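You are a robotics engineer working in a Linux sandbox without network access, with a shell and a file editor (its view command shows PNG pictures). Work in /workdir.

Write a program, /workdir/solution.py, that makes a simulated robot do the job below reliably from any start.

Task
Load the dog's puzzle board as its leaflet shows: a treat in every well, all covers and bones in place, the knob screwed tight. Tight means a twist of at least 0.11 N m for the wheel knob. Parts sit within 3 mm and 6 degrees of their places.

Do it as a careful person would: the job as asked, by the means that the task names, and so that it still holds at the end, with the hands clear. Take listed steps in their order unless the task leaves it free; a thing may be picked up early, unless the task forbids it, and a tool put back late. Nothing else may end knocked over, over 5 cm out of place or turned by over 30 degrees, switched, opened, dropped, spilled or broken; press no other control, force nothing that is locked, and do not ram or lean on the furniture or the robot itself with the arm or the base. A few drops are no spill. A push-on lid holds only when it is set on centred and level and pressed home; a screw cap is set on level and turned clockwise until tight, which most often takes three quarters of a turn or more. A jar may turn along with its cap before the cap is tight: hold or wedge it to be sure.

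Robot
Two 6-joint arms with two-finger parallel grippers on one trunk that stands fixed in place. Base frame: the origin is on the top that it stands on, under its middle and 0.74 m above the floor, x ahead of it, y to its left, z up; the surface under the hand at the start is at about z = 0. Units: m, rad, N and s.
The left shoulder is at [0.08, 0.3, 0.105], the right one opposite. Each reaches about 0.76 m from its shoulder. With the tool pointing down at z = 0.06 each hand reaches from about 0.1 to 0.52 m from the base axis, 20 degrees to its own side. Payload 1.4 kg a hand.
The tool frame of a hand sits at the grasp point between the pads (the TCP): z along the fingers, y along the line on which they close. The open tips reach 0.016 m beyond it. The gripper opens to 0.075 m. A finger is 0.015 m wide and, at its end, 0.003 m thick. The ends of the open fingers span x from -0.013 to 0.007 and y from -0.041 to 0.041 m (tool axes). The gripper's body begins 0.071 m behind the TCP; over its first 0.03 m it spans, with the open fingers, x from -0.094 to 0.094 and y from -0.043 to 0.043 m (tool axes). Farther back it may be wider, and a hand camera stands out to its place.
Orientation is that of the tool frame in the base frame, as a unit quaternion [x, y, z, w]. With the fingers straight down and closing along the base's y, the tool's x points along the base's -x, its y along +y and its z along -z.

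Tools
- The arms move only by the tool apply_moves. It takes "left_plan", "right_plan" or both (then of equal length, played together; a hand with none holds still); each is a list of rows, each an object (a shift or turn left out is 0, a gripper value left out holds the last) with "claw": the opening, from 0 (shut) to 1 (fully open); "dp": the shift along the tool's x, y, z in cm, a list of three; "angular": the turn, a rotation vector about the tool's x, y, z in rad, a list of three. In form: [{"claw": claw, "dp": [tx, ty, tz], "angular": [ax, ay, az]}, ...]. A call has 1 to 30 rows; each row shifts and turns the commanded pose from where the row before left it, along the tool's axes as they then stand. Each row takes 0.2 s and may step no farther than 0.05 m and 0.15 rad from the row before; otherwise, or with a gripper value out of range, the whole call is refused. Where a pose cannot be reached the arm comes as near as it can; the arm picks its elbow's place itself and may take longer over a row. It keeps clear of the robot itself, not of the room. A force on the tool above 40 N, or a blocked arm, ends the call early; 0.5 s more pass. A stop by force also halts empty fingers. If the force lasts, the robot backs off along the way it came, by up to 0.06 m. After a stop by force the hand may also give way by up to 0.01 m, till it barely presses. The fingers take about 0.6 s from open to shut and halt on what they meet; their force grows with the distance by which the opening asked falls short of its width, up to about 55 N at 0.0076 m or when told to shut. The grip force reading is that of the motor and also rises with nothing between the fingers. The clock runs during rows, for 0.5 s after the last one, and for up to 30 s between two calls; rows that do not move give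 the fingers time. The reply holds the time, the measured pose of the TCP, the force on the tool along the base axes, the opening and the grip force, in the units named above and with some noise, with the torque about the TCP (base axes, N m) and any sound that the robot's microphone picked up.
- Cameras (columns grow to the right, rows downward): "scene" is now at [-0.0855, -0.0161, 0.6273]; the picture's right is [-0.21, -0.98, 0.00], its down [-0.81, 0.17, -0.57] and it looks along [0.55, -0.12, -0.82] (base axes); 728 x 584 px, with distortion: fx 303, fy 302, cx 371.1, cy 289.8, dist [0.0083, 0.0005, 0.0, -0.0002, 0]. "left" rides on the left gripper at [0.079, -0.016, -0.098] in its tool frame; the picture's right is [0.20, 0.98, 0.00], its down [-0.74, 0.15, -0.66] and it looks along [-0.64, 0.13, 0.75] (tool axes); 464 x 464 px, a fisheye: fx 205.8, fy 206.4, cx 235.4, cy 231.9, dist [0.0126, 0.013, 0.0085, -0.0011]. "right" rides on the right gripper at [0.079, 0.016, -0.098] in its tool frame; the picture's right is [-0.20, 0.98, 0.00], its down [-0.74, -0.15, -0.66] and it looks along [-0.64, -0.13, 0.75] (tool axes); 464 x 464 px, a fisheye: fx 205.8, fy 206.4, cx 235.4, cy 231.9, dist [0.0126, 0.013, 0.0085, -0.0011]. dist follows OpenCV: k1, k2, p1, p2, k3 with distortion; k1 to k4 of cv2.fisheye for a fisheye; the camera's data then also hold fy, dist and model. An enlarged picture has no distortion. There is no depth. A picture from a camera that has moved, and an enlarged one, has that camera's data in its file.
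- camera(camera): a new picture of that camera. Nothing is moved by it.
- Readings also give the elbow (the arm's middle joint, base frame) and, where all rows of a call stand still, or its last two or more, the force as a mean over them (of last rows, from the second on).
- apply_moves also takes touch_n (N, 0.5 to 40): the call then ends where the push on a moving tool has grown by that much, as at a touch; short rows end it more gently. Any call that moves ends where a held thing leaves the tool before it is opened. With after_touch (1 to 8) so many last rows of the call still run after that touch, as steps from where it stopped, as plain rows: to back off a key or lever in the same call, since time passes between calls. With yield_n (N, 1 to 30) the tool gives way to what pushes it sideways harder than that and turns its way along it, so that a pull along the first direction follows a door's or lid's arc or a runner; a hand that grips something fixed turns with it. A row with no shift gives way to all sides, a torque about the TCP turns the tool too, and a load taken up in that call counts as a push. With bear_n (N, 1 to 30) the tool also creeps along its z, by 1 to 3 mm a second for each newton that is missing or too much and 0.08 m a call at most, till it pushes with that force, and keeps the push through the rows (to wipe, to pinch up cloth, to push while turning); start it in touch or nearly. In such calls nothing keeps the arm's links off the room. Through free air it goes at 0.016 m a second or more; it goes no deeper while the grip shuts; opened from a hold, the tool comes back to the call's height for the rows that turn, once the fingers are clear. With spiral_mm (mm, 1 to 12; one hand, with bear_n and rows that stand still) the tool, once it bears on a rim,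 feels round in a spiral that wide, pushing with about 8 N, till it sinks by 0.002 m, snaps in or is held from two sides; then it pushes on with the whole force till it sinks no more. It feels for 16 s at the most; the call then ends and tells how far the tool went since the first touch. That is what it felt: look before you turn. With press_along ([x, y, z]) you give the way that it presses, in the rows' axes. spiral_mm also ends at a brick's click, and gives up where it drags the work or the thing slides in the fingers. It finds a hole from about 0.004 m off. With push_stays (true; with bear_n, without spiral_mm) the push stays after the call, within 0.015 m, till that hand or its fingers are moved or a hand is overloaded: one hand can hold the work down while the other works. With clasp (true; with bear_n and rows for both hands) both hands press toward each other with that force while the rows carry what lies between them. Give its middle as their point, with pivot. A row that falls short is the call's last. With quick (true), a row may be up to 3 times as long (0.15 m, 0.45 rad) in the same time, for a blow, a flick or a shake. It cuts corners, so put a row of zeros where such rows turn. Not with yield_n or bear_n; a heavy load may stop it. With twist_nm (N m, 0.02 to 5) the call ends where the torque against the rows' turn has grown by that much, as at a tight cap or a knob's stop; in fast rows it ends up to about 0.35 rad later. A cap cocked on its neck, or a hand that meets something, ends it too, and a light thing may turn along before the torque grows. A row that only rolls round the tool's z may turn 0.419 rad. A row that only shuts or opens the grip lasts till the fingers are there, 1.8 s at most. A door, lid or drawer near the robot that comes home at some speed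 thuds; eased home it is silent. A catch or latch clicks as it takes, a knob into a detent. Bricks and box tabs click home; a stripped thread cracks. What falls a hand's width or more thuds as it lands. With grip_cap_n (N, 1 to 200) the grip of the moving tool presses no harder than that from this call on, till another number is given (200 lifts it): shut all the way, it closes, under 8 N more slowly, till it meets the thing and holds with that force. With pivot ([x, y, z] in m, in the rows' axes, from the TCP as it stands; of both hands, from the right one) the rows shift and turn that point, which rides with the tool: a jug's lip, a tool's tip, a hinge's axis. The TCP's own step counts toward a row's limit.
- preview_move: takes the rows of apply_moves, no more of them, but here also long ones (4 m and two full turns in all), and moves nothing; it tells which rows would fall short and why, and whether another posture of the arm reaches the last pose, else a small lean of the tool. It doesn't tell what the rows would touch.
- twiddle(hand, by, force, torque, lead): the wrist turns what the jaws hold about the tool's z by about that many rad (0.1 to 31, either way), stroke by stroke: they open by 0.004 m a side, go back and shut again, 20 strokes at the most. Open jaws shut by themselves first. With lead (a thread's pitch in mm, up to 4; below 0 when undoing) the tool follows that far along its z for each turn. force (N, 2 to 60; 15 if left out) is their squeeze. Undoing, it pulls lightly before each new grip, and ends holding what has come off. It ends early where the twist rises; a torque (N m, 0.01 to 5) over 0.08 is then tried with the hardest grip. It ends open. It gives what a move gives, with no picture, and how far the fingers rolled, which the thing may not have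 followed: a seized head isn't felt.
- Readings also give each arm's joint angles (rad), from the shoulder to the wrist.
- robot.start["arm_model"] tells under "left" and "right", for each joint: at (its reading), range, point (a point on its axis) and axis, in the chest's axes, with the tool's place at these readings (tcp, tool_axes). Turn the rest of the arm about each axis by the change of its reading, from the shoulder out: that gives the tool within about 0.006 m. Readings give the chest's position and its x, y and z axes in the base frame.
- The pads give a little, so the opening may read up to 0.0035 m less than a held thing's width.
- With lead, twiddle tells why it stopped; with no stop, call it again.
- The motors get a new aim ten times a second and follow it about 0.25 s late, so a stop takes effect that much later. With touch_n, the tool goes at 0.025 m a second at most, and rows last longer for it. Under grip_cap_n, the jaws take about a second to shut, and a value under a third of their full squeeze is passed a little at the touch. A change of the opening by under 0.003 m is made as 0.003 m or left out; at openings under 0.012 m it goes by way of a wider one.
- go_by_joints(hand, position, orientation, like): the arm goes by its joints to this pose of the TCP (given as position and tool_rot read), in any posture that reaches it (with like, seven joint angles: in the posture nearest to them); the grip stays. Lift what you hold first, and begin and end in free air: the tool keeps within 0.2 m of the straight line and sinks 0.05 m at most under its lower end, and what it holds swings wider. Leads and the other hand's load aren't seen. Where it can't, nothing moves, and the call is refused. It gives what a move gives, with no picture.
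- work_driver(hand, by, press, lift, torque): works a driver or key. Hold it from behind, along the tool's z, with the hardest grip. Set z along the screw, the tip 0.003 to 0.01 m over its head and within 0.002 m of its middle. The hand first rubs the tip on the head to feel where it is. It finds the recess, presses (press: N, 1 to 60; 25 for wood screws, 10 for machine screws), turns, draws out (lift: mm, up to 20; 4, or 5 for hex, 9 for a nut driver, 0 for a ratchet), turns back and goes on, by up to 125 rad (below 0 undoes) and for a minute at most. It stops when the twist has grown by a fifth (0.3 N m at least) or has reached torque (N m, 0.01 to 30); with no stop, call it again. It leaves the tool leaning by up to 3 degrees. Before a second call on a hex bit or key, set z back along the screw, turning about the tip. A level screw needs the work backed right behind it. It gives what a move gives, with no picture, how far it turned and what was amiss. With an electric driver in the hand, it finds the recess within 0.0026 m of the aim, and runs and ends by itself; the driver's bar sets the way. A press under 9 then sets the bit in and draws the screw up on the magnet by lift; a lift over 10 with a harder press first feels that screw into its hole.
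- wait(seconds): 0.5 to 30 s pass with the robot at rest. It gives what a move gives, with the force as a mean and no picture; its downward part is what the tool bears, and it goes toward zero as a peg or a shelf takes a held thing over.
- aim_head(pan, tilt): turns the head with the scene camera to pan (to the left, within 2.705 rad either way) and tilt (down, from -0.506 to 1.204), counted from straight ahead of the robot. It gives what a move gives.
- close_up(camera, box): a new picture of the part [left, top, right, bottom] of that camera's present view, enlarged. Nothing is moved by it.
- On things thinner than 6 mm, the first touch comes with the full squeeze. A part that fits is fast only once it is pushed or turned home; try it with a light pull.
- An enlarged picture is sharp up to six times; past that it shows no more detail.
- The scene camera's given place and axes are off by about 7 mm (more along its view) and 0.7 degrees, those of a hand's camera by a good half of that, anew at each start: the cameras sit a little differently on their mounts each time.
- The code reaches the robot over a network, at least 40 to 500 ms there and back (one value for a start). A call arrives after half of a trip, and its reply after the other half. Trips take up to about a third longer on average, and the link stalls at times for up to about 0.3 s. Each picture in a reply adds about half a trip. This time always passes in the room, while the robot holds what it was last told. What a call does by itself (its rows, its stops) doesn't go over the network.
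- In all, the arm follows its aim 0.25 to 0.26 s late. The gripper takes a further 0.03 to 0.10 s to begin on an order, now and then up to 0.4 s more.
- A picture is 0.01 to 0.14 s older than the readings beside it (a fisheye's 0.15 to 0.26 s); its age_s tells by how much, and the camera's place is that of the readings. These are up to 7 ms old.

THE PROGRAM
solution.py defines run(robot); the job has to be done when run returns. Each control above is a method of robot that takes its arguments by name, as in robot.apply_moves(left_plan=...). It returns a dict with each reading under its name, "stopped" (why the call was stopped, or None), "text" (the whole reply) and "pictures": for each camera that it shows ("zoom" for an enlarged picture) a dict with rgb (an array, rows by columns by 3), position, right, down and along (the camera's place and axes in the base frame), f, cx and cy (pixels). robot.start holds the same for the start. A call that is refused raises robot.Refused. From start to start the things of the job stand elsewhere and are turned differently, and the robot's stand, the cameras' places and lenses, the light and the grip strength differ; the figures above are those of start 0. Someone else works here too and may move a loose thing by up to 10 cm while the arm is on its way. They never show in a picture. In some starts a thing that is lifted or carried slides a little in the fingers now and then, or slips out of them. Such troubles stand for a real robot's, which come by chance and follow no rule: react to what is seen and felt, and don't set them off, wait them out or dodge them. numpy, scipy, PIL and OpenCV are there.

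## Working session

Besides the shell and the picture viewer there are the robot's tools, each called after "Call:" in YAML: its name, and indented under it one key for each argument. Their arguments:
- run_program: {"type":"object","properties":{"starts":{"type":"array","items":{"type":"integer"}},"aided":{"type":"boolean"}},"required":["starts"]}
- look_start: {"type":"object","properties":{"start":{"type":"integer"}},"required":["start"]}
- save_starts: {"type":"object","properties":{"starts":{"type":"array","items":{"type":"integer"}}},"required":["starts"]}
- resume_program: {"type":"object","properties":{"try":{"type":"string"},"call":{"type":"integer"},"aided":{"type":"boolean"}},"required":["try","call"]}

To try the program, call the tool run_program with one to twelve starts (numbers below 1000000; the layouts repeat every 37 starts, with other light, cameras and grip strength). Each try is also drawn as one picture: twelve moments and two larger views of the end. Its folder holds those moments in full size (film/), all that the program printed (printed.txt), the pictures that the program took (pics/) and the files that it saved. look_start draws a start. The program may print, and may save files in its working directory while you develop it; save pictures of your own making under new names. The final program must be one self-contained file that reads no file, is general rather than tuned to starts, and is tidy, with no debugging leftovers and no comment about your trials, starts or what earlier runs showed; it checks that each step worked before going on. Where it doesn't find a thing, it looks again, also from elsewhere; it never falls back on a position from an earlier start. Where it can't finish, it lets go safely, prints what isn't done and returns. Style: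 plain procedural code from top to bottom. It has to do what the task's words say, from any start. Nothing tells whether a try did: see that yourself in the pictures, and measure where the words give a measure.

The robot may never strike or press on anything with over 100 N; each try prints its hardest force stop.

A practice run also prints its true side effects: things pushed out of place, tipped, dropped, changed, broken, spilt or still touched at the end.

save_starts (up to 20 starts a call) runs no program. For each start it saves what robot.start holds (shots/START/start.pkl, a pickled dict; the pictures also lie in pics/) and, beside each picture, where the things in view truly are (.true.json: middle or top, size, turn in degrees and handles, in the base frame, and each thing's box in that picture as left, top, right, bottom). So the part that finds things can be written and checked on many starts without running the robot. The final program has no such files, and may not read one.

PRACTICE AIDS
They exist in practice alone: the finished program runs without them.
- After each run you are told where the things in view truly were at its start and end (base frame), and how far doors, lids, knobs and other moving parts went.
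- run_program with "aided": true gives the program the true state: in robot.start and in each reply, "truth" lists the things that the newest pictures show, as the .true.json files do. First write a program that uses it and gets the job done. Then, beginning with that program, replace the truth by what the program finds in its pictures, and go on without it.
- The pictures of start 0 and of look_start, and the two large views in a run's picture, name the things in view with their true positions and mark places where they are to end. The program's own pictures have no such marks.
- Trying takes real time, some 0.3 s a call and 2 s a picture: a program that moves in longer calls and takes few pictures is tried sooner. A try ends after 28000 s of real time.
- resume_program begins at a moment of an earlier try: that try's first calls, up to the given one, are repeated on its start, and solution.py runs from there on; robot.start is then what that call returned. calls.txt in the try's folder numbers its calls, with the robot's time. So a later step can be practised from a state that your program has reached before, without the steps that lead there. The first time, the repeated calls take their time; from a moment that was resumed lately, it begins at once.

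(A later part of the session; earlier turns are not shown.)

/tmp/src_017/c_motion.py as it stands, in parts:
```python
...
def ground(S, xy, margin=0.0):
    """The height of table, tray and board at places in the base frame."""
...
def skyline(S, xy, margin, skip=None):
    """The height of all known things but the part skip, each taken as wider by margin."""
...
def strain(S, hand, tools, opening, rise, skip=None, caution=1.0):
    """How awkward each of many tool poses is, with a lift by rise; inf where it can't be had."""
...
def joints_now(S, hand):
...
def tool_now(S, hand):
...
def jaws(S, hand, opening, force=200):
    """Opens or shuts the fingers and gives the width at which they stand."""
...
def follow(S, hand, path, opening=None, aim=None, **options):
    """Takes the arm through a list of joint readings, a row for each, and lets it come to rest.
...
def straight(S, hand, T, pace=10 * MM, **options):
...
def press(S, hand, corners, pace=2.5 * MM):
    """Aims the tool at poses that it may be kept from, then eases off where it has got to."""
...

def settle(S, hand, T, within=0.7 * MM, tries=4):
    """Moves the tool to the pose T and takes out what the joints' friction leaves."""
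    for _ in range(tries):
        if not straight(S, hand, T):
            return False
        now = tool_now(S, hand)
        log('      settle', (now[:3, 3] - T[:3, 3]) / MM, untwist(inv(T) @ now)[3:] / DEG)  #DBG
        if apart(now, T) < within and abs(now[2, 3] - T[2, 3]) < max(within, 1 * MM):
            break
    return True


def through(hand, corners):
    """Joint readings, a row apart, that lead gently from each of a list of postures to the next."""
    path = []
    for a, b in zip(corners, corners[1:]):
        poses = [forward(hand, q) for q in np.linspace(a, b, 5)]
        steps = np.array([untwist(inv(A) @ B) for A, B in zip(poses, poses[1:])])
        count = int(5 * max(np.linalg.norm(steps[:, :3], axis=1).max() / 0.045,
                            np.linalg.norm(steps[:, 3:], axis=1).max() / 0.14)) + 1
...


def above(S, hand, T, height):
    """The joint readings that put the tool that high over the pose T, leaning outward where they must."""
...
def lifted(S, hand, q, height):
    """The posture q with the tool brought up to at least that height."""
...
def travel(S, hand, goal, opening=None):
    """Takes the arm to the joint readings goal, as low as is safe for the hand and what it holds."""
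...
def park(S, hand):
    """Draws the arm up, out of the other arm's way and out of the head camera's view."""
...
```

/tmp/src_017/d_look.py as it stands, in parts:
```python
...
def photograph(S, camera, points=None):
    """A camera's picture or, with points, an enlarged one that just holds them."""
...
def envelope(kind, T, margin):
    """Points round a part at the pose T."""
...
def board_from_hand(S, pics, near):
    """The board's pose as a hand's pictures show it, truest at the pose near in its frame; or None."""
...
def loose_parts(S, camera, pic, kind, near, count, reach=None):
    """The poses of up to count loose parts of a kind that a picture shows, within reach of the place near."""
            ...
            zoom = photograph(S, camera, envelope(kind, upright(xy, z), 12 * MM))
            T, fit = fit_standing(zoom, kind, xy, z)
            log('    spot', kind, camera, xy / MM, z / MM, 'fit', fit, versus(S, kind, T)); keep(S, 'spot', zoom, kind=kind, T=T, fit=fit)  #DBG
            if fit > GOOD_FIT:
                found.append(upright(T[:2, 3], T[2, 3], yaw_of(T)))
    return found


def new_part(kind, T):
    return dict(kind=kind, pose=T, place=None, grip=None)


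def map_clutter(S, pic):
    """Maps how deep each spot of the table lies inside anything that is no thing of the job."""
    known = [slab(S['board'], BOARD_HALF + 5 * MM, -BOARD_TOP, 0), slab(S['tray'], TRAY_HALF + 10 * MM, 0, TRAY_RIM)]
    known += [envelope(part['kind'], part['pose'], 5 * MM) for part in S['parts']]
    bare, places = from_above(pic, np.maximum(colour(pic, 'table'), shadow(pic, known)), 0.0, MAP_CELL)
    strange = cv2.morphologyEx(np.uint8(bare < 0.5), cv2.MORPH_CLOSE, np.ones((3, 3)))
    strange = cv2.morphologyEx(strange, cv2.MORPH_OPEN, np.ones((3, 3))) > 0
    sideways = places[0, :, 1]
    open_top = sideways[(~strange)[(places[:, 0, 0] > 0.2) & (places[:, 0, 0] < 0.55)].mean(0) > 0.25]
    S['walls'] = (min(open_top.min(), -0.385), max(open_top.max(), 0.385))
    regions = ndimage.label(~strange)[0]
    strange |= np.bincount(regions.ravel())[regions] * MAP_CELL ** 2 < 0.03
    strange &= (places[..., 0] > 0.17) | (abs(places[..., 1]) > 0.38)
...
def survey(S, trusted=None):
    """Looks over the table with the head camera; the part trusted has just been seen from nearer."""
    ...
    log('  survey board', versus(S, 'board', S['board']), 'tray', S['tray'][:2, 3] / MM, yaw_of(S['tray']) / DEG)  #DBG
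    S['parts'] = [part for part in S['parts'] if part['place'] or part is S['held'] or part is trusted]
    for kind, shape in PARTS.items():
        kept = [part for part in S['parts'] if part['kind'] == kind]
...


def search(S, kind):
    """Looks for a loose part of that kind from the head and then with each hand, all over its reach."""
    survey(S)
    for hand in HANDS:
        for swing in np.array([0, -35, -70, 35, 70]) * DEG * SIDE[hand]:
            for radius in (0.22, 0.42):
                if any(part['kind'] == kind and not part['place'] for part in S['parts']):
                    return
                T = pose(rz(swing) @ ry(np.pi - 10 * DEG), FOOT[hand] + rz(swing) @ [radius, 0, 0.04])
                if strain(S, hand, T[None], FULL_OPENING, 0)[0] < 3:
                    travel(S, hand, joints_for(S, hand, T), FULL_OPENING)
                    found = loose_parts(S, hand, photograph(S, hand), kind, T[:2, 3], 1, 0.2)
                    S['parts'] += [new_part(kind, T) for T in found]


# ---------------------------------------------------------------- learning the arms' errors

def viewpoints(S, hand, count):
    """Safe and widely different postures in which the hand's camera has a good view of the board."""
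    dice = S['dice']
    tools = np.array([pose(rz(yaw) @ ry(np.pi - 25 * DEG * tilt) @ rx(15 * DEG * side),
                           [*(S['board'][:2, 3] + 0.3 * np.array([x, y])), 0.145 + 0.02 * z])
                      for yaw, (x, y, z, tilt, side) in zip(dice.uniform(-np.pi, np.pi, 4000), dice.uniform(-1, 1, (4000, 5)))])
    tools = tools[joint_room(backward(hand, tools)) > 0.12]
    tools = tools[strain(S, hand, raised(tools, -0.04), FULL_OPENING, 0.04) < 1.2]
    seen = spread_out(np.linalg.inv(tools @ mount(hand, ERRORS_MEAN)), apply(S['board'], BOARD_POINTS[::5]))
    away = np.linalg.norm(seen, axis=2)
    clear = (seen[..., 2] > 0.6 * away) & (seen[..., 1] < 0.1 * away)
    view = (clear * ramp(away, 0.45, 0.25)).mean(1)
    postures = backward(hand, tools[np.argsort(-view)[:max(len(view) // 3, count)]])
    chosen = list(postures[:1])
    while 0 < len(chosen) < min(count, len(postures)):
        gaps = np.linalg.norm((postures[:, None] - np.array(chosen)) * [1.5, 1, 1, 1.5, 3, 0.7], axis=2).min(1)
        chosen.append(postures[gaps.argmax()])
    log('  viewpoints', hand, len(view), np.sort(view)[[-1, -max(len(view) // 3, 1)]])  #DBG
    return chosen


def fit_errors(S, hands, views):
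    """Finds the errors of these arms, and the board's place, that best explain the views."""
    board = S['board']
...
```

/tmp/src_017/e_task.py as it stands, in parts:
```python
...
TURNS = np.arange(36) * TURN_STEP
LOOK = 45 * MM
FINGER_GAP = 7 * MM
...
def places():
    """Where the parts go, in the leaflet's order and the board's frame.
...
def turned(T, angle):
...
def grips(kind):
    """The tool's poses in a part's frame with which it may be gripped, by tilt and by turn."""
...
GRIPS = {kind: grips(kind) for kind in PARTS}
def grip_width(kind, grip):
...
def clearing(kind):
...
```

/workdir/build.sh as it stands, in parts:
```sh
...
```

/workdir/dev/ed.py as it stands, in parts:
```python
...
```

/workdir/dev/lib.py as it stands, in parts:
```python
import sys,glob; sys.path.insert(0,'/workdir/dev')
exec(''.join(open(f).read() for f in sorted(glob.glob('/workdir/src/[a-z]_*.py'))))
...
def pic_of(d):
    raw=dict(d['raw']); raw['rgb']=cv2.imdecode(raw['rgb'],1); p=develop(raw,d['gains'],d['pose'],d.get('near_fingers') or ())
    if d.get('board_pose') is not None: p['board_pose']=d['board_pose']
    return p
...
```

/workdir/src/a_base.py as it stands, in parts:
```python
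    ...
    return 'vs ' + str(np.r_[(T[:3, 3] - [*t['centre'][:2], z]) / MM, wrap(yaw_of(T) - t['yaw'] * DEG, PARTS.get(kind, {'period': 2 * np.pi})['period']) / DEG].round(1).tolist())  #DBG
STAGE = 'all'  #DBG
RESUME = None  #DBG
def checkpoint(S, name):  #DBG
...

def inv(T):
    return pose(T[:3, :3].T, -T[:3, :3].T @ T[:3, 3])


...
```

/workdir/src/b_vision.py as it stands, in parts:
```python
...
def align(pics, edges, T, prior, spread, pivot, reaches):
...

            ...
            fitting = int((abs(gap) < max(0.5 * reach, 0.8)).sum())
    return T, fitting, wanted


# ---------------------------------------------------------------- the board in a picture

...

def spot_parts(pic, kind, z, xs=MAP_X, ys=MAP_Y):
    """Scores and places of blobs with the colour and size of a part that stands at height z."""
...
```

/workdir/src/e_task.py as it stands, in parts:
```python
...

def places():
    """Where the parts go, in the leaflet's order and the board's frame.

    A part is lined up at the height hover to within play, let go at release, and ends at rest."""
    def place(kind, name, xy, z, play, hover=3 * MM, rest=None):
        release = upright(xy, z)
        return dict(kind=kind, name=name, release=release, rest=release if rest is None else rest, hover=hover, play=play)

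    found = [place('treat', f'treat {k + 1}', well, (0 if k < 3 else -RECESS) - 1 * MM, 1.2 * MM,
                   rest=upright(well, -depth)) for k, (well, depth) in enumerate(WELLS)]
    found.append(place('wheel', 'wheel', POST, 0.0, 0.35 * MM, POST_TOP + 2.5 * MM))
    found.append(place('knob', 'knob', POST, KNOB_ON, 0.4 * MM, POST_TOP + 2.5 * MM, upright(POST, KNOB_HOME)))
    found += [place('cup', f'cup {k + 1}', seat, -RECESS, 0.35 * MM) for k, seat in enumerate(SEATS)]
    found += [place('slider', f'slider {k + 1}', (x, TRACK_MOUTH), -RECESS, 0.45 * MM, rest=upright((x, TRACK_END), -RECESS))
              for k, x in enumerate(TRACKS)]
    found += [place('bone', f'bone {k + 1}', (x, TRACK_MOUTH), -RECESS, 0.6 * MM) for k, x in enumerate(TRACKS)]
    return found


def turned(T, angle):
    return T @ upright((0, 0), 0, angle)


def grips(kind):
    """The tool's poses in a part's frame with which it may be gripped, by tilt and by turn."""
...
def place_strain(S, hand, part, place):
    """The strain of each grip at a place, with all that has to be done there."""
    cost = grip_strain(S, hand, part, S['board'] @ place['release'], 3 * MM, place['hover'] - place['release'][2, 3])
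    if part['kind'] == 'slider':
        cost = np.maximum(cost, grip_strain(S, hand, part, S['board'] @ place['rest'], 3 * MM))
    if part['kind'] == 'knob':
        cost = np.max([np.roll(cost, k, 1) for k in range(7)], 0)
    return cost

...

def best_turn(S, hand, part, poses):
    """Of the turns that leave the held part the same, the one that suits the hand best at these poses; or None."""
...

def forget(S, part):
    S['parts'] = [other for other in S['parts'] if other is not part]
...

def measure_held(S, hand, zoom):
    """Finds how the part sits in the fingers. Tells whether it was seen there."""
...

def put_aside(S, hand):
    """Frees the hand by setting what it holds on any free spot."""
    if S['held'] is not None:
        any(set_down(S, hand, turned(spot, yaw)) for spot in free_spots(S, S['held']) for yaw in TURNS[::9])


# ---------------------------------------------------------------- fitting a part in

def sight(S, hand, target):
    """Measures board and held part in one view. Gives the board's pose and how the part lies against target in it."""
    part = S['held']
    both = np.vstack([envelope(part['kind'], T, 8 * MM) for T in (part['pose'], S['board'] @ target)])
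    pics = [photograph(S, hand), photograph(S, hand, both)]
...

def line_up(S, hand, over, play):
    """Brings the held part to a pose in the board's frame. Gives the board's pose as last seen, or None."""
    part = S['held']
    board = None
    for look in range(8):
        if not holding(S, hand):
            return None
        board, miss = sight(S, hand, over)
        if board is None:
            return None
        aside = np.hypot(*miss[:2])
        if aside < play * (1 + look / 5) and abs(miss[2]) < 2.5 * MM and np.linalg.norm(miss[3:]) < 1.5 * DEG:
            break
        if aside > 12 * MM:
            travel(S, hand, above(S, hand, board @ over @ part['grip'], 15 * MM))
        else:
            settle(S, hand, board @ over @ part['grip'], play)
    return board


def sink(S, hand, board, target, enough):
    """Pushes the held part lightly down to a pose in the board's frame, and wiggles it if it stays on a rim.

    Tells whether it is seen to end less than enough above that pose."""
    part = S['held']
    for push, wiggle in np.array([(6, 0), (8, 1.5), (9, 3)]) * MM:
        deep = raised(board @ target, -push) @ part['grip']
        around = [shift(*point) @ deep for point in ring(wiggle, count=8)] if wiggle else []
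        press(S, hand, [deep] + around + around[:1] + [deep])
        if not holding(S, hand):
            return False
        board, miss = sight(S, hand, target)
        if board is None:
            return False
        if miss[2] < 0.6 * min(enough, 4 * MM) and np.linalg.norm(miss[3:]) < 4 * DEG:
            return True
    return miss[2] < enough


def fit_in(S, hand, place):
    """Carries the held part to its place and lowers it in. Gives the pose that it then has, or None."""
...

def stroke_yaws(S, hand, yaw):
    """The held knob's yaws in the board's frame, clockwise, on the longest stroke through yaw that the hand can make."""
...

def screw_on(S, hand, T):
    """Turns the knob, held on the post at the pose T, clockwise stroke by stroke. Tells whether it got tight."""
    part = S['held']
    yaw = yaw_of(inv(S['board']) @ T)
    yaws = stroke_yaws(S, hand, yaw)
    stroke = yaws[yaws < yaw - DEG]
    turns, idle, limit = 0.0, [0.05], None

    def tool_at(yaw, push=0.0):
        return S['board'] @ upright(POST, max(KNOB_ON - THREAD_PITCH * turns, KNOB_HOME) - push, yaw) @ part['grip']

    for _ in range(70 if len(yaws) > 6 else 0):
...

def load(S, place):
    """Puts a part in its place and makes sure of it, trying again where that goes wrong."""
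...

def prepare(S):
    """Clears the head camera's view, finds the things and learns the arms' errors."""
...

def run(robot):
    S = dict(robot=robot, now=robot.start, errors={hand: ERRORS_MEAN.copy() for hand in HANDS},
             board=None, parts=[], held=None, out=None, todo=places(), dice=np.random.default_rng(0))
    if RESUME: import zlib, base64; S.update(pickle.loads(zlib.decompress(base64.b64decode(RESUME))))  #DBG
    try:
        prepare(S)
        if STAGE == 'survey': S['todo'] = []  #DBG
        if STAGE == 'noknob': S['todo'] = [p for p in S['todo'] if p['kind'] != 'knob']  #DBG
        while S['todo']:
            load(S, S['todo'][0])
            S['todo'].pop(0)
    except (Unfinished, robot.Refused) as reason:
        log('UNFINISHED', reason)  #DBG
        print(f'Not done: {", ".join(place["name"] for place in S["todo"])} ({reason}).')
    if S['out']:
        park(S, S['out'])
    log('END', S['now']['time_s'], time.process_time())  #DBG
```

```bash
cd /workdir && python - <<'EOF'
import sys; sys.path.insert(0,'dev')
from ed import *
sub(B,'''    return T, fitting, wanted


# ---------------------------------------------------------------- the board in a picture''','''    return twist(untwist(T)), fitting, wanted


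# ---------------------------------------------------------------- the board in a picture''')
import re,glob,numpy as np
np.set_printoptions(precision=1,suppress=True,linewidth=200)
L=[]
for f in sorted(glob.glob('runs/017*/log.txt')+glob.glob('runs/012*/log.txt')):
    seq=[];name=''
    for l in open(f):
        m=re.match(r'\s+settle \[(.*?)\]',l)
        if m: seq.append([float(x) for x in m.group(1).split()])
        else:
            if seq:
                s=np.array(seq); lead=np.linalg.norm(np.cumsum(s,0),axis=1).max(); L.append(lead)
                if lead>6.5: print(f[5:-8],name,round(lead,1),s.tolist())
            seq=[]
            if re.match(r'\w+ ?\d? time',l): name=l.split(' time')[0]
print(len(L),np.percentile(L,[50,90,95,99]))
EOF
```

```text
017_start0 knob 7.2 [[-0.89, -0.85, 0.27], [-0.61, 0.91, -4.02], [-0.44, 1.27, -3.09]]
017_start1 bone 2 13.6 [[0.19, 0.45, 4.5], [-0.11, 0.54, 4.49], [-0.11, 0.54, 4.49]]
017_start11 slider 1 48.3 [[1.66, 0.24, 20.57], [3.96, -1.42, 13.19], [2.89, -0.71, 7.58], [1.62, -0.88, 5.83]]
017_start11 slider 1 52.2 [[-1.01, -0.69, 20.79], [-0.75, -0.22, 16.79], [-1.91, -0.26, 14.44]]
017_start11 slider 1 55.0 [[-8.02, -2.56, 20.05], [-7.06, -2.26, 15.86], [-6.54, -1.9, 14.2]]
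017_start11 slider 1 40.4 [[5.62, 2.57, 14.83], [5.16, 2.8, 11.11], [4.88, 2.59, 10.43]]
017_start11 slider 1 63.7 [[7.58, 3.12, 17.98], [7.34, 4.16, 16.65], [5.48, 2.81, 11.25], [5.31, 3.42, 10.79]]
017_start11 slider 1 64.7 [[6.49, 4.99, 18.16], [6.73, 4.89, 16.92], [5.01, 4.01, 11.56], [5.19, 3.53, 11.15]]
017_start11 slider 1 62.4 [[3.48, 8.05, 17.15], [3.94, 7.73, 16.12], [2.72, 6.38, 10.86], [3.22, 5.72, 10.07]]
017_start11 slider 1 53.8 [[7.62, 3.93, 15.4], [6.15, 3.22, 10.77], [5.76, 2.94, 10.09], [5.47, 2.61, 9.61]]
017_start11 slider 1 56.5 [[7.02, 4.32, 15.76], [7.04, 3.71, 14.69], [4.93, 3.05, 9.84], [4.61, 2.8, 9.12]]
017_start11 slider 1 57.7 [[7.21, 5.22, 16.12], [6.43, 4.99, 14.95], [4.7, 4.03, 9.78], [4.51, 3.43, 9.1]]
017_start11 slider 1 47.3 [[5.01, 3.64, 13.96], [4.04, 2.99, 10.43], [3.66, 2.27, 9.75], [3.17, 2.11, 9.08]]
017_start11 slider 1 41.0 [[-2.21, -3.29, 16.81], [-2.12, -2.56, 12.43], [-3.12, -1.84, 10.34]]
017_start11 slider 1 6.8 [[1.18, 3.34, -3.83], [1.46, 1.1, -0.57], [-0.4, -0.24, 0.26], [0.08, -0.73, 0.44]]
017_start3 treat 6 6.7 [[-0.99, -0.3, 4.89], [0.48, 0.06, 1.8], [0.03, 0.25, -1.8]]
017_start3 slider 1 12.0 [[3.1, -1.44, 1.47], [2.33, -1.51, 1.28], [2.23, -1.22, 1.28], [1.92, -0.64, 1.27]]
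017_start3 slider 1 14.0 [[0.78, 4.29, 0.3], [0.69, 3.28, 0.06], [0.99, 3.1, -0.06], [1.0, 2.9, -0.05]]
017_start3 slider 1 15.5 [[2.01, 3.85, -0.08], [2.31, 3.25, 0.03], [2.11, 3.26, 0.03], [2.22, 2.46, 0.05]]
017_start3 slider 1 13.2 [[-2.25, -1.32, 0.71], [-2.85, -1.62, 0.81], [-2.95, -1.73, 0.81], [-2.76, -2.14, 0.82]]
017_start3 slider 1 36.3 [[-0.06, 6.68, -5.69], [-0.06, 6.7, -5.69], [0.84, 6.99, -6.08], [0.94, 7.09, -6.29]]
017_start3 slider 1 31.1 [[-0.48, 5.75, -5.71], [-0.18, 5.46, -5.49], [-0.09, 5.38, -5.56], [0.1, 5.49, -5.16]]
017_start3 slider 1 29.6 [[0.0, 4.97, -5.55], [-0.01, 5.16, -5.26], [0.1, 4.95, -5.65], [0.29, 4.86, -5.44]]
599 [ 1.8  4.3  5.9 53.8]
```

```bash
cd /workdir && sed -n '/^bone 2/,$p' runs/017_start1/log.txt | cut -c1-150 | head -40; grep -n "left the tool" -B8 -A22 runs/017_start4/log.txt | cut -c1-150
```

```text
bone 2 time 1042.8 call 684
  plan right 0.22 tilt 0.0 from [ 135.98 -180.63    1.23] via False
    travel right risk 0.0 height 0.06 in 0.5
      miss [ 2.7  -3.16  2.36] [-0.97 -0.4  -0.26  0.8   0.27 -0.95]
    spot bone right [ 137.58 -184.63] 0.0 fit 1.0 vs [-4.0, -1.0, 1.0, 0.5]
    near look 1.0 [-0.36  0.79 -0.54] vs [-4.4, -0.2, 0.4, 0.7]
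      settle [0.19 0.45 4.5 ] [0.18 0.11 0.36]
      settle [-0.11  0.54  4.49] [0.19 0.12 0.36]
      settle [-0.11  0.54  4.49] [0.19 0.12 0.36]
    gripped 50.3 16.8 True
    travel right risk 0.0 height 0.06 in 0.0
      miss [-0.43  0.56  2.03] [ 0.02 -0.25 -0.18  0.23 -0.2   0.09]
      board 159 180 [-1.95 -0.23 -0.44  0.19 -0.03 -0.17]
      held search
      held 0.67 [ 0.9  -0.01 -0.43  0.02  0.32 -0.16]
     miss [ 1.73  0.52 17.89 -0.33  0.1   0.26]
      settle [0.24 0.39 1.86] [ 0.26 -0.   -0.26]
      settle [ 0.97 -0.91 -0.33] [-0.06 -0.05  0.15]
      settle [ 0.28  0.27 -1.14] [-0.05 -0.05  0.15]
      settle [ 0.28 -0.01 -0.94] [-0.15  0.02 -0.26]
      board 149 161 [ 0.79 -0.   -0.3   0.12 -0.11  0.16]
      held 0.86 [ 0.08  0.06 -0.16 -0.   -0.2   0.01]
     miss [-0.89 -0.14 -0.93  0.22 -0.1   0.08]
      settle [-0.33 -0.46 -0.53] [-0.22 -0.1  -0.08]
      board 152 163 [ 0.29  0.16 -0.12  0.23 -0.05  0.05]
      held 0.83 [-0.01 -0.04  0.07  0.03 -0.1  -0.  ]
     miss [-0.57  0.33 -0.78  0.08 -0.27  0.03]
      pressed [0.56 0.17 6.3 ] [-0.4, -0.7, 1.7]
      board 147 157 [-0.28 -0.16  0.04  0.33  0.13  0.03]
      held 0.94 [-0.08 -0.03  0.15 -0.02  0.2  -0.01]
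     miss [ 1.08 -1.4   1.1  -0.46 -0.01 -0.07]
      board 178 217 [ 0.03 -0.25 -0.06 -0.29  0.02 -0.07]
     check bone 2 0.93 [-0.81  1.35  0.63  0.29 -0.41 -0.15] vs [-3.5, -0.8, 0.6, 0.5]
END 1084.1 51.92
266-wheel time 388.3 call 243
267-  plan left 0.0 tilt 0.0 from [369.22  -0.12   0.92] via False
268-    travel left risk 0.0 height 0.06 in 0.0
269-      miss [-0.2   0.61  4.32] [ 0.   -0.52 -0.12  0.25 -0.06 -0.44]
270-    spot wheel left [357.02  -6.12] 0.0 fit 1.0 vs [-10.5, 3.8, 1.1, 0.2]
271-    near look 0.99 [0.04 0.37 0.21] vs [-10.5, 4.1, 1.3, 0.1]
272-      settle [ 0.1  -0.16 -0.  ] [-0.12  0.08  0.29]
273-    gripped 26.7 24.7 True
274:   STOPPED apply_moves 402.0 stopped in row 7 (left hand): the held thing left the tool; the commanded pose is now the measured one
275-   LOST wheel 0.0 [368.25   1.56  42.41]
276-wheel time 402.0 call 251
277-  board from head 0.97
278-  survey board vs [-10.0, 3.3, 0.0, 0.0] tray [350. 585.] 108.0
279-    spot wheel scene [359.6  -0.2] 0.0 fit 1.0 vs [-9.6, 3.1, 1.0, -0.3]
280-    spot knob scene [478. 118.] 0.0 fit 0.94 vs [-8.5, 3.3, -0.5, 0.0]
281-    spot cup scene [501.6 190. ] 0.0 fit 0.92 vs [-11.5, 3.1, 2.4, 0.0]
282-    spot cup scene [479.6 407.8] 0.0 fit 0.89 vs [-13.7, 1.6, 3.7, 0.0]
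283-    spot slider scene [159. 202.] 0.0 fit 0.99 vs [-9.5, 3.3, -1.1, 0.4]
284-    spot slider scene [111. -80.] 0.0 fit 0.98 vs [-9.9, 3.2, 1.9, 0.0]
285-    spot bone scene [112.   93.2] 0.0 fit 0.99 vs [-9.3, 2.5, 0.6, 0.4]
286-    spot bone scene [196.  -60.8] 0.0 fit 0.99 vs [-9.2, 3.1, 0.5, 0.2]
287-  walls (np.float64(-0.7), np.float64(0.7500000000000013))
288-  survey found {'treat': 7, 'wheel': 1, 'knob': 1, 'cup': 2, 'slider': 2, 'bone': 2}
289-  plan left 0.0 tilt 0.0 from [367.41   2.06   1.02] via False
290-    travel left risk 16.02 height 0.06 in 0.5
291-      miss [2.12 0.36 1.51] [ 0.09 -0.09 -0.1  -0.12 -0.41  0.22]
292-    spot wheel left [355.21   2.26] 0.0 fit 1.0 vs [-9.7, 3.0, 0.9, -0.4]
293-    near look 0.98 [0.01 1.13 0.24] vs [-9.7, 4.1, 1.1, -0.3]
294-      settle [-0.28 -0.98  2.55] [-0.24  0.14 -0.11]
295-      settle [ 0.31 -0.55  0.67] [-0.25  0.14 -0.11]
296-    gripped 26.9 24.9 True
```

```bash
cd /workdir && python - <<'EOF'
import sys; sys.path.insert(0,'dev')
from ed import *
# ---- vision
sub(B,'''def spot_parts(pic, kind, z''','''def fit_askew(pic, kind, guesses, T, fit):
    """Tries guessed poses, leaning every way, against a pose T and its fit. Gives the clearly better pair."""
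    shape = PARTS[kind]
    leans = [np.eye(4)] + [twist([0, 0, 9 * DEG * shape['radius'], *axis]) for axis in ring(9 * DEG, count=6)]
    spread = np.array([0.02, 0.02, 5 * MM, 8 * DEG, 8 * DEG, 15 * DEG if shape['period'] else 1e-3])
    best = (T, fit)
    for lean in leans if fit < 0.85 else []:
        other = fit_part(pic, kind, [guess @ lean for guess in guesses], spread, slack=8 * MM)
        if other[1] > max(best[1], fit + 0.15, CLOSE_FIT):
            best = other
    return best


def spot_parts(pic, kind, z''')
EOF
cat > dev/askew.py <<'EOF'
import sys; sys.path.insert(0,'/workdir/dev')
from lib import *
for run in sys.argv[1].split(','):
    for d in kept(run,*sys.argv[2].split(',')):
        kind=d['kind']
        if sys.argv[3]!='any' and kind!=sys.argv[3]: continue
        p=pic_of(d); B=p['board_pose']
        if d['tag']=='check':
            spread = np.array([5 * MM, 5 * MM, 0.5 * MM, 0.7 * DEG, 0.7 * DEG, 10 * DEG if PARTS[kind]['period'] else 0.01 * DEG])
            T,fit=fit_part(p,kind,[d['prior']],spread,slack=4*MM); g=[raised(d['prior'],h) for h in (0,3*MM,7*MM)]
        else:
            if d['T'][2,3]<0.015: continue
            T,fit=fit_standing(p,kind,d['T'][:2,3],d['T'][2,3]); g=[T]
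        t=time.time(); T2,fit2=fit_askew(p,kind,g,T,fit); t=time.time()-t
        f=lambda T:(untwist(inv(B)@T)/np.repeat([MM,DEG],3)).round(1)
        if fit2!=fit or fit<0.7: print(run,d['tag'],d['n'],kind,f'{fit:.2f} {fit2:.2f} {t:.1f}s',f(T),f(T2) if fit2!=fit else '')
EOF
R=017_start0,017_start1,017_start2,017_start3,017_start4,017_start5,017_start6,017_start11
python dev/askew.py $R check any; python dev/askew.py 017_start1,017_start3,017_start5,017_start11 spot,near slider
```

```text
017_start1 check 211 cup 0.61 0.61 0.1s [  8.7 -41.6  -6.9  -0.4  -0.6   0. ] 
017_start3 check 218 cup 0.60 0.60 0.1s [  8.4 -41.4  -6.5   1.4   0.2   0. ] 
017_start4 check 248 bone 0.68 0.68 0.2s [ 67.1 -27.4  -6.5   0.1   0.3   0. ] 
017_start1 near 242 slider 0.16 0.93 0.1s [  70.5  -19.1   -5.8    0.     0.  -151. ] [  69.4  -17.3    0.5    0.     0.  -150.5]
017_start3 spot 247 slider 0.47 0.88 0.1s [70.4 15.3  5.2  0.2  0.1  7. ] [68.9 15.   0.8  1.7 16.2  8.3]
017_start3 spot 251 slider 0.53 0.93 0.1s [ 66.5 -18.9   2.1   0.3   0.1   0.1] [ 61.8 -18.8   2.    1.9  16.5  -0.4]
017_start5 spot 237 slider 0.51 0.97 0.1s [  68.7  -17.2   -4.5    0.4    0.2 -163.4] [  66.   -22.3    2.9    1.2    1.  -163.3]
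017_start5 spot 242 slider 0.73 0.96 0.1s [  67.3  -20.1   -2.8   -0.1    0.1 -163. ] [  65.8  -20.6    0.6   -4.    -0.7 -162.9]
017_start11 spot 269 slider 0.71 0.98 0.1s [  62.6   23.2   -3.1   -0.1   -0.  -157.6] [  61.6   23.4   -1.2  -15.     0.1 -160.5]
017_start11 spot 278 slider 0.51 1.00 0.1s [  61.7  -22.8   -2.6   -0.1    0.6 -179.5] [  60.4  -25.7    1.3  -15.7    1.3 -171.1]
```

```bash
cd /workdir && python - <<'EOF'
import sys; sys.path.insert(0,'dev')
from ed import *
# ---- motion
between(C,'def settle(S, hand, T','def through(hand','''def settle(S, hand, T, within=0.7 * MM, tries=4):
    """Moves the tool to the pose T and takes out what the joints' friction leaves. Tells whether the way was free."""
    lead = np.zeros(3)
    for _ in range(tries):
        if not straight(S, hand, T):
            return False
        now = tool_now(S, hand)
        log('      settle', (now[:3, 3] - T[:3, 3]) / MM, untwist(inv(T) @ now)[3:] / DEG)  #DBG
        if apart(now, T) < within and abs(now[2, 3] - T[2, 3]) < max(within, 1 * MM):
            break
        lead += T[:3, 3] - now[:3, 3]
        if np.linalg.norm(lead) > 11 * MM:
            log('   BLOCKED', lead / MM, S['now'][hand + '_contact_force'])  #DBG
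            follow(S, hand, [joints_now(S, hand)], aim=joints_for(S, hand, shift(*lead) @ now))
            return False
    return True


''')
# ---- looking
sub(D,'''            T, fit = fit_standing(zoom, kind, xy, z)
''','''            T, fit = fit_standing(zoom, kind, xy, z)
            T = upright(T[:2, 3], T[2, 3], yaw_of(T))
            if kind != 'treat' and ground(S, xy[None], shape['radius'])[0] > 0 or z > TRAY_FLOOR:
                T, fit = fit_askew(zoom, kind, [upright(xy, z, yaw_of(T) + turn) for turn in np.array([0, 20, -20]) * DEG], T, fit)
''')
sub(D,'''                found.append(upright(T[:2, 3], T[2, 3], yaw_of(T)))
''','''                found.append(T)
''')
sub(D,'''def new_part(kind, T):
    return dict(kind=kind, pose=T, place=None, grip=None)
''','''def new_part(kind, T):
    return dict(kind=kind, pose=T, place=None, grip=None)


def forget(S, part):
    """Strikes a part that isn't where it was from the list."""
    S['parts'] = [other for other in S['parts'] if other is not part]


def loose_ones(S, kind):
    return [part for part in S['parts'] if part['kind'] == kind and not part['place']]


def all_known(S, kind):
    return sum(part['kind'] == kind for part in S['parts']) >= PARTS[kind]['count']
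''')
sub(D,'''    S['parts'] = [part for part in S['parts'] if part['place'] or part is S['held'] or part is trusted]
''','''    S['parts'] = [part for part in S['parts'] if part['place'] or part is S['held'] or part is trusted]
''')
between(D,'def search(S, kind)','# ---------------------------------------------------------------- learning','''def search(S, kind):
    """Looks for the missing parts of a kind with each hand, all over its reach."""
    for hand in HANDS:
        for swing in np.array([0, -35, -70, 35, 70]) * DEG * SIDE[hand]:
            for radius in (0.22, 0.42):
                T = pose(rz(swing) @ ry(np.pi - 10 * DEG), FOOT[hand] + rz(swing) @ [radius, 0, 0.09])
                if not all_known(S, kind) and strain(S, hand, T[None], FULL_OPENING, 0)[0] < 3:
                    travel(S, hand, joints_for(S, hand, T), FULL_OPENING)
                    known = loose_ones(S, kind)
                    for seen in loose_parts(S, hand, photograph(S, hand), kind, T[:2, 3], len(known) + 1, 0.2):
                        if all(apart(seen, part['pose']) > 1.5 * PARTS[kind]['radius'] for part in known):
                            S['parts'].append(new_part(kind, seen))


# ---------------------------------------------------------------- looking at a place

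def same_way(kind, T, like):
    """The pose T of a part, turned by whole periods so as to lie nearest to the pose like."""
    return turned(T, wrap(yaw_of(T) - yaw_of(like), PARTS[kind]['period']) + yaw_of(like) - yaw_of(T))


def near(S, part, place):
    """Whether a part lies on a place of its kind, or on the way into it."""
    return (part['kind'] == place['kind'] and part['pose'][2, 3] > TRAY_RIM
            and min(apart(part['pose'], S['board'] @ T) for T in place['way']) < PARTS[part['kind']]['radius'])


def filled(S, place):
    return any(part['place'] is place for part in S['parts'])


def sits(kind, T, rest):
    """Whether a part at the pose T lies as it does at the pose rest."""
    off = untwist(inv(rest) @ same_way(kind, T, rest))
    if kind == 'treat':
        return np.hypot(*off[:2]) < WELL_RADIUS - PARTS[kind]['radius'] + 1.5 * MM and off[2] < 4 * MM
    return np.hypot(*off[:2]) < 2.2 * MM and abs(off[2]) < 2.2 * MM and np.linalg.norm(off[3:]) < 4 * DEG


def lying(S, camera, place):
    """The pose, in the board's frame, of the part that a camera sees on a place or on the way into it; or None."""
    kind, rest = place['kind'], place['rest']
    zoom = photograph(S, camera, np.vstack([envelope(kind, S['board'] @ T, 10 * MM) for T in place['way']]))
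    board = S['board'] if camera == 'scene' else board_from_hand(S, [photograph(S, camera), zoom], rest)
    if board is None:
        return None
    zoom['board_pose'] = board
    spread = np.array([5 * MM, 5 * MM, 0.5 * MM, 0.7 * DEG, 0.7 * DEG, 10 * DEG if PARTS[kind]['period'] else 0.01 * DEG])
    T, fit = fit_part(zoom, kind, [board @ rest], spread, slack=4 * MM)
    short_of = place['way'][::4] + [raised(place['release'], h) for h in np.linspace(0, place['lift'], 4)]
    T, fit = fit_askew(zoom, kind, [board @ guess for guess in short_of], T, fit)
    log('     check', camera, place['name'], fit, untwist(inv(board @ rest) @ T) / np.repeat([MM, DEG], 3), versus(S, kind, T)); keep(S, 'check', zoom, kind=kind, T=T, fit=fit, prior=board @ rest)  #DBG
    return inv(board) @ T if fit > GOOD_FIT else None


def inspect(S, camera, place):
    """Looks at a place and lists the part that lies there, as in place if it sits right. Gives that part, or None."""
    kind = place['kind']
    T = lying(S, camera, place)
    S['parts'] = [part for part in S['parts'] if not near(S, part, place)]
    if T is None:
        return None
    part = new_part(kind, S['board'] @ T)
    S['parts'].append(part)
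    if sits(kind, T, place['rest']) and (kind != 'knob' or S['tight']):
        part['place'] = place
    if not part['place']: log('   NOT SEATED', place['name'])  #DBG
    return part


def look_at(S, place):
    """Takes either hand over a place, turned a new way each time, and inspects it from there."""
    tools = (S['board'] @ raised(place['rest'], LOOK + RECESS) @ GRIPS[place['kind']]).reshape(-1, 4, 4)
    costs = np.array([strain(S, hand, tools, FULL_OPENING, 0) for hand in HANDS])
    costs += np.pi - np.arccos(tools[:, 2, 2]) + S['dice'].uniform(0, 0.5, costs.shape)
    side, k = np.unravel_index(costs.argmin(), costs.shape)
    if np.isfinite(costs[side, k]) and travel(S, HANDS[side], above(S, HANDS[side], tools[k], 0), FULL_OPENING):
        inspect(S, HANDS[side], place)


''')
sub(A,'''def inv(T):''','''def turned(T, angle):
    return T @ upright((0, 0), 0, angle)


def inv(T):''')
# ---- task
sub(E_,'''def turned(T, angle):
    return T @ upright((0, 0), 0, angle)


''','')
between(E_,'def places():','def grips(kind)','''def places():
    """Where the parts go, in the leaflet's order and the board's frame.

    A part is lined up to within play at lift over release, lowered to release, and takes its way to rest."""
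    def place(kind, name, xy, z, play, hover=3 * MM, rest=None):
        release = upright(xy, z)
        rest = release if rest is None else rest
        way = list(np.linspace(release, rest, int(np.linalg.norm(rest - release) / (2 * MM)) + 1))
        return dict(kind=kind, name=name, release=release, way=way, rest=rest, lift=hover - z, play=play)

    found = [place('treat', f'treat {k + 1}', well, (0 if k < 3 else -RECESS) - 1 * MM, 1.2 * MM,
                   rest=upright(well, -depth)) for k, (well, depth) in enumerate(WELLS)]
    found.append(place('wheel', 'wheel', POST, 0.0, 0.35 * MM, POST_TOP + 2.5 * MM))
    found.append(place('knob', 'knob', POST, KNOB_ON, 0.4 * MM, POST_TOP + 2.5 * MM, upright(POST, KNOB_HOME)))
    found += [place('cup', f'cup {k + 1}', seat, -RECESS, 0.35 * MM) for k, seat in enumerate(SEATS)]
    found += [place('slider', f'slider {k + 1}', (x, TRACK_MOUTH), -RECESS, 0.45 * MM, rest=upright((x, TRACK_END), -RECESS))
              for k, x in enumerate(TRACKS)]
    found += [place('bone', f'bone {k + 1}', (x, TRACK_MOUTH), -RECESS, 0.6 * MM) for k, x in enumerate(TRACKS)]
    return found


''')
sub(E_,'''    """The strain of each grip at a place, with all that has to be done there."""
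    cost = grip_strain(S, hand, part, S['board'] @ place['release'], 3 * MM, place['hover'] - place['release'][2, 3])
    if part['kind'] == 'slider':
        cost = np.maximum(cost, grip_strain(S, hand, part, S['board'] @ place['rest'], 3 * MM))
''','''    """The strain of each grip at a place, with all that has to be done there.

    A slider is best held across its track, where it has little play: that way it can't swing in the fingers."""
    cost = grip_strain(S, hand, part, S['board'] @ place['release'], 3 * MM, place['lift'])
    if part['kind'] == 'slider':
        cost = np.maximum(cost, grip_strain(S, hand, part, S['board'] @ place['rest'], 3 * MM)) + 2 * np.cos(TURNS) ** 2
''')
between(E_,'def best_turn(','def best_turn(','') if False else None
sub(E_,'''def best_turn(S, hand, part, poses):''','''def choose(S, place):
    """The loose part to take next, with its plan: one that lies on the place first, then one on the board."""
    loose = loose_ones(S, place['kind'])
    if not loose:
        raise Unfinished(f'no loose {place["kind"]} was found')
    on_board = [part for part in loose if part['pose'][2, 3] > TRAY_RIM]
    there = [part for part in loose if near(S, part, place)]
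    for group in [there] if there else [on_board, loose[:3], loose]:
        ways = [(*plan(S, part, place), part) for part in group]
        cost, grip, hand, spot, part = min(ways, key=lambda way: way[0], default=[np.inf] * 5)
        if np.isfinite(cost):
            log('  plan', hand, cost, 'tilt', (np.pi - lean_of(grip)) / DEG, 'turn', np.arctan2(-grip[0, 1], grip[1, 1]) / DEG, 'from', part['pose'][:3, 3] / MM, 'via', spot is not None and spot[:3, 3] / MM)  #DBG
            return part, hand, grip, spot
    raise Unfinished(f'the {place["kind"]} is out of reach')


def best_turn(S, hand, part, poses):''')
between(E_,'def forget(S, part):','def measure_held(','''def find_again(S, hand, part):
    """Measures a loose part from above. Tells whether it still lies about where it was last seen."""
    kind, expected = part['kind'], part['pose']
    found = loose_parts(S, hand, photograph(S, hand), kind, expected[:2, 3], 1, 0.13)
    if not found:
        forget(S, part)
        return False
    part['pose'] = same_way(kind, found[0], expected)
    if apart(part['pose'], expected) > 15 * MM or abs(wrap(yaw_of(part['pose']) - yaw_of(expected))) > 10 * DEG:
        log('   MOVED', kind, (part['pose'][:3, 3] - expected[:3, 3]) / MM)  #DBG
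        survey(S, part)
        return False
    return True


def take_hold(S, hand, part, grip):
    """Measures a part from close by and grips it. Tells whether it is held; if not, the hand has drawn back."""
    kind, seen = part['kind'], part['pose']
    part['width'] = grip_width(kind, grip)
    straight(S, hand, raised(seen @ grip, clearing(kind)), opening=part['width'] + 2 * FINGER_GAP)
    zoom = photograph(S, hand, envelope(kind, seen, 8 * MM))
    spread = np.array([0.01, 0.01, 1 * MM, 0.2 * DEG, 0.2 * DEG, 10 * DEG if PARTS[kind]['period'] else 1e-3])
    T, fit = fit_part(zoom, kind, [seen], spread, slack=5 * MM)
    log('    near look', fit, (T[:3, 3] - seen[:3, 3]) / MM, versus(S, kind, T)); keep(S, 'near', zoom, kind=kind, T=T, fit=fit)  #DBG
    if fit > GOOD_FIT:
        settle(S, hand, T @ grip, 1 * MM, 3)
        miss = untwist(inv(T @ grip) @ tool_now(S, hand))
        if np.hypot(*miss[:2]) < 3 * MM and abs(miss[2]) < 5 * MM:
            width = jaws(S, hand, 0, PARTS[kind]['force'])
            log('    gripped', width / MM, S['now'][hand + '_gripper_force'])  #DBG
            if abs(width - part['width'] + 1 * MM) < 4.5 * MM:
                centred = inv(tool_now(S, hand)) @ T
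                centred[1, 3] = 0
                part['grip'] = inv(centred)
                S['held'] = part
                return holding(S, hand)
            jaws(S, hand, part['width'] + 2 * FINGER_GAP)
    log('   NO GRIP', kind)  #DBG
    withdraw(S, hand, clearing(kind))
    return False


def holding(S, hand):
    """Whether the part is still in the fingers; one that has slipped out is no longer known."""
    part = S['held']
    if part is None:
        return False
    part['pose'] = tool_now(S, hand) @ inv(part['grip'])
    if S['now'][hand + '_grip_width'] > 0.6 * part['width']:
        return True
    log('   LOST', part['kind'], S['now'][hand + '_grip_width'], part['pose'][:3, 3] / MM)  #DBG
    S['held'] = None
    forget(S, part)
    return False


''')
between(E_,'def put_aside(S, hand):','# ---------------------------------------------------------------- fitting a part in','''def put_aside(S, hand):
    """Frees the hand by setting what it holds on any free spot or, failing that, on what lies under it."""
    if holding(S, hand):
        part = S['held']
        if not any(set_down(S, hand, turned(spot, yaw)) for spot in free_spots(S, part) for yaw in TURNS[::9]):
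            below = skyline(S, part['pose'][None, :2, 3], PARTS[part['kind']]['radius'], part)[0]
            straight(S, hand, raised(tool_now(S, hand), below - part['pose'][2, 3]))
            let_go(S, hand)
            forget(S, part)


''')
between(E_,'def line_up(S, hand','def stroke_yaws(','''def line_up(S, hand, over, play):
    """Brings the held part to a pose in the board's frame. Gives the board's pose as last seen, or None."""
    part = S['held']
    board = None
    for look in range(8):
        if not holding(S, hand):
            return None
        board, miss = sight(S, hand, over)
        if board is None:
            return None
        aside = np.hypot(*miss[:2])
        if aside < play * (1 + look / 5) and abs(miss[2]) < 2.5 * MM and np.linalg.norm(miss[3:]) < 1.5 * DEG:
            break
        if aside > 12 * MM:
            travel(S, hand, above(S, hand, board @ over @ part['grip'], 15 * MM))
        elif not settle(S, hand, board @ over @ part['grip'], play):
            return None
    return board


def sink(S, hand, board, target, enough):
    """Pushes the held part lightly down to a pose in the board's frame, nudging and wiggling it off a rim.

    Tells whether it is seen to end upright and less than enough above that pose."""
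    part = S['held']
    grip = part['grip']
    nudge = np.zeros(2)
    for push, wiggle in np.array([(6, 0), (8, 1.5), (9, 3), (9, 3)]) * MM:
        deep = raised(board @ target, -push) @ grip
        path = [deep]
        if wiggle:
            aside = shift(*(tool_now(S, hand) - deep)[:2, 3] + nudge, 0) @ deep
            path = [raised(aside, push - 2 * MM), aside] + [shift(*point) @ deep for point in ring(wiggle, count=8)] + path
        press(S, hand, path)
        if not holding(S, hand):
            return False
        board, miss = sight(S, hand, target)
        if board is None:
            return False
        level = np.linalg.norm(miss[3:]) < 4 * DEG
        if level and miss[2] < 0.6 * min(enough, 4 * MM):
            return True
        nudge = (board @ target)[:2, :2] @ (30 * MM * np.array([miss[4], -miss[3]]) - 2 * miss[:2])
        nudge *= min(1, 7 * MM / np.linalg.norm(nudge))
    return miss[2] < enough and (level or part['kind'] == 'wheel')


def fit_in(S, hand, place):
    """Carries the held part to its place and lowers it in. Tells whether it went in."""
    part = S['held']
    kind = part['kind']
    poses = [place['release']]
    if kind == 'slider':
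        poses.append(place['rest'])
    if kind == 'knob':
        poses += [turned(place['release'], -turn) for turn in TURNS[1:7]]
    for _ in range(4):
        turn = best_turn(S, hand, part, [S['board'] @ T for T in poses]) if holding(S, hand) else None
        if turn is None:
            return False
        target = turned(place['release'], turn)
        over = raised(target, place['lift'])
        miss = untwist(inv(S['board'] @ over) @ part['pose'])
        if np.hypot(*miss[:2]) > 10 * MM or abs(miss[5]) > 5 * DEG:
            travel(S, hand, above(S, hand, S['board'] @ over @ part['grip'], 15 * MM))
        board = line_up(S, hand, over, place['play'])
        if not holding(S, hand):
            return False
        if board is None:
            survey(S)
        elif kind == 'treat':
            settle(S, hand, board @ target @ part['grip'], 1.5 * MM, 3)
            return holding(S, hand)
        elif sink(S, hand, board, target, {'wheel': POST_TOP - 8 * MM, 'knob': 2.6 * MM}.get(kind, 4 * MM)):
            return True
        elif holding(S, hand):
            log('   STUCK', place['name'])  #DBG
            straight(S, hand, raised(tool_now(S, hand), (board @ over - part['pose'])[2, 3] + 5 * MM))
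    return False


def caught(S, part, place):
    """Whether a part has gone so far into its place that it has to be taken on and can't be lifted."""
    T = inv(S['board']) @ part['pose']
    x, y, z = (T - place['release'])[:3, 3]
    if part['kind'] == 'slider':
        return abs(x) < 5 * MM and z < 5 * MM and 6 * MM < y < 0.06 or sits('slider', T, place['release'])
    return part['kind'] == 'knob' and np.hypot(x, y) < 5 * MM and z < 3 * MM


def slide(S, hand, goal):
    """Slides the held slider along its track to y = goal, in steps too short to shove the board.

    Tells whether it got there."""
    start = tool_now(S, hand)
    way = goal - local(S['board'], (start @ inv(S['held']['grip']))[:2, 3])[1]
    along = np.sign(way) * S['board'][:3, 1]
    gone, stalls = 0.0, 0
    while gone < abs(way) - 0.5 * MM and stalls < 2:
        press(S, hand, [shift(*along * min(gone + 11 * MM, abs(way) + 6 * MM)) @ raised(start, -1 * MM)], 4 * MM)
        before, gone = gone, (tool_now(S, hand) - start)[:3, 3] @ along
        stalls = stalls + 1 if gone < before + 1.5 * MM else 0
    log('     slid', gone / MM, 'of', way / MM)  #DBG
    return gone > abs(way) - 3 * MM


def push_home(S, hand):
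    """Lets the held slider drop flat and pushes it under the rails; if it jams, it is drawn back."""
    jaws(S, hand, PARTS['slider']['width'] + 4 * MM)
    jaws(S, hand, 0, 8)
    if not slide(S, hand, TRACK_END):
        slide(S, hand, TRACK_MOUTH)


''')
sub(E_,'''def screw_on(S, hand, T):
    """Turns the knob, held on the post at the pose T, clockwise stroke by stroke. Tells whether it got tight."""
    part = S['held']
    yaw = yaw_of(inv(S['board']) @ T)
    yaws = stroke_yaws(S, hand, yaw)
    stroke = yaws[yaws < yaw - DEG]
    turns, idle, limit = 0.0, [0.05], None

    def tool_at(yaw, push=0.0):
        return S['board'] @ upright(POST, max(KNOB_ON - THREAD_PITCH * turns, KNOB_HOME) - push, yaw) @ part['grip']
''','''def screw_on(S, hand):
    """Turns the knob, held on the post, clockwise stroke by stroke. Tells whether it got tight."""
    part = S['held']
    start = inv(S['board']) @ part['pose']
    yaw = yaw_of(start)
    yaws = stroke_yaws(S, hand, yaw)
    stroke = yaws[yaws < yaw - DEG]
    turns, idle, limit = 0.0, [0.05], None

    def tool_at(yaw, push=0.0):
        height = max(min(start[2, 3], KNOB_ON) - THREAD_PITCH * turns, KNOB_HOME)
        return S['board'] @ upright(POST, height - push, yaw) @ part['grip']
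''')
between(E_,'def load(S, place):','def prepare(S):','''# ---------------------------------------------------------------- the job

def attempt(S, place):
    """One go at a place: fetches a part or takes up the one that lies there, fits it in and inspects it."""
    kind = place['kind']
    part, hand, grip, spot = choose(S, place)
    expected = part['pose']
    if not travel(S, hand, above(S, hand, expected @ grip, LOOK), FULL_OPENING):
        forget(S, part)
        return
    if near(S, part, place):
        part = inspect(S, hand, place)
        if part is None or part['place']:
            return
        part['pose'] = same_way(kind, part['pose'], expected)
    elif not find_again(S, hand, part):
        return
    begun = caught(S, part, place)
    if not take_hold(S, hand, part, grip):
        return
    if not begun:
        withdraw(S, hand, clearing(kind))
        if spot is not None and holding(S, hand):
            set_down(S, hand, spot)
        if spot is not None or not fit_in(S, hand, place):
            put_aside(S, hand)
            return
    if kind == 'slider':
        push_home(S, hand)
    if kind == 'knob':
        S['tight'] = screw_on(S, hand)
    let_go(S, hand)
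    inspect(S, hand, place)


def load(S, place):
    """Puts a part in its place and makes sure of it, looking and trying again where that goes wrong."""
    kind = place['kind']
    for _ in range(12):
        checkpoint(S, place['name'])  #DBG
        if not all_known(S, kind):
            survey(S)
            inspect(S, 'scene', place)
        if not all_known(S, kind):
            look_at(S, place)
            search(S, kind)
        if not filled(S, place):
            attempt(S, place)
        if filled(S, place):
            return
    raise Unfinished(f'the {place["name"]} would not go in')


def audit(S, stage):
    """Looks over some places once more, from the head and in doubt from nearer, and puts right what can be."""
    checkpoint(S, 'audit')  #DBG
    survey(S)
    for place in stage:
        inspect(S, 'scene', place)
    for place in stage:
        if not filled(S, place):
            look_at(S, place)
        if not filled(S, place) and place['kind'] != 'wheel':
            load(S, place)


''')
between(E_,'def run(robot):',None,'''def run(robot):
    S = dict(robot=robot, now=robot.start, errors={hand: ERRORS_MEAN.copy() for hand in HANDS}, places=places(),
             board=None, parts=[], held=None, out=None, tight=False, dice=np.random.default_rng(0))
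    if RESUME: resumed(S)  #DBG
    trouble = 'not seen to sit right'
    try:
        prepare(S)
        for stage in (S['places'][:len(WELLS)], S['places'][len(WELLS):]):
            if RESUME and stage[0]['kind'] == 'treat' and filled(S, S['places'][7]): continue  #DBG
            for place in stage:
                if RESUME and filled(S, place): continue  #DBG
                load(S, place)
            audit(S, stage)
    except (Unfinished, robot.Refused) as reason:
        trouble = reason
    if S['out']:
        put_aside(S, S['out'])
        park(S, S['out'])
    undone = [place['name'] for place in S['places'] if not filled(S, place)]
    if undone:
        log('UNFINISHED', undone, trouble)  #DBG
        print(f'Not done: {", ".join(undone)} ({trouble}).')
    log('END', S['now']['time_s'], time.process_time())  #DBG
''')
sub(A,'''STAGE = 'all'  #DBG
''','''def resumed(S):  #DBG
    import zlib, base64; old = pickle.loads(zlib.decompress(base64.b64decode(RESUME))); old.pop('places', None); S.update(old)  #DBG
    for part in S['parts']:  #DBG
        if part['place']: part['place'] = next(p for p in S['places'] if p['name'] == part['place']['name'])  #DBG
        if part['place'] and part['kind'] == 'knob': S['tight'] = True  #DBG
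''')
EOF
./build.sh; grep -n "S\['held'\] = None" src/*.py
```

```text
2001 solution.py
src/e_task.py:223:    S['held'] = None
src/e_task.py:257:    S['held'] = None
```

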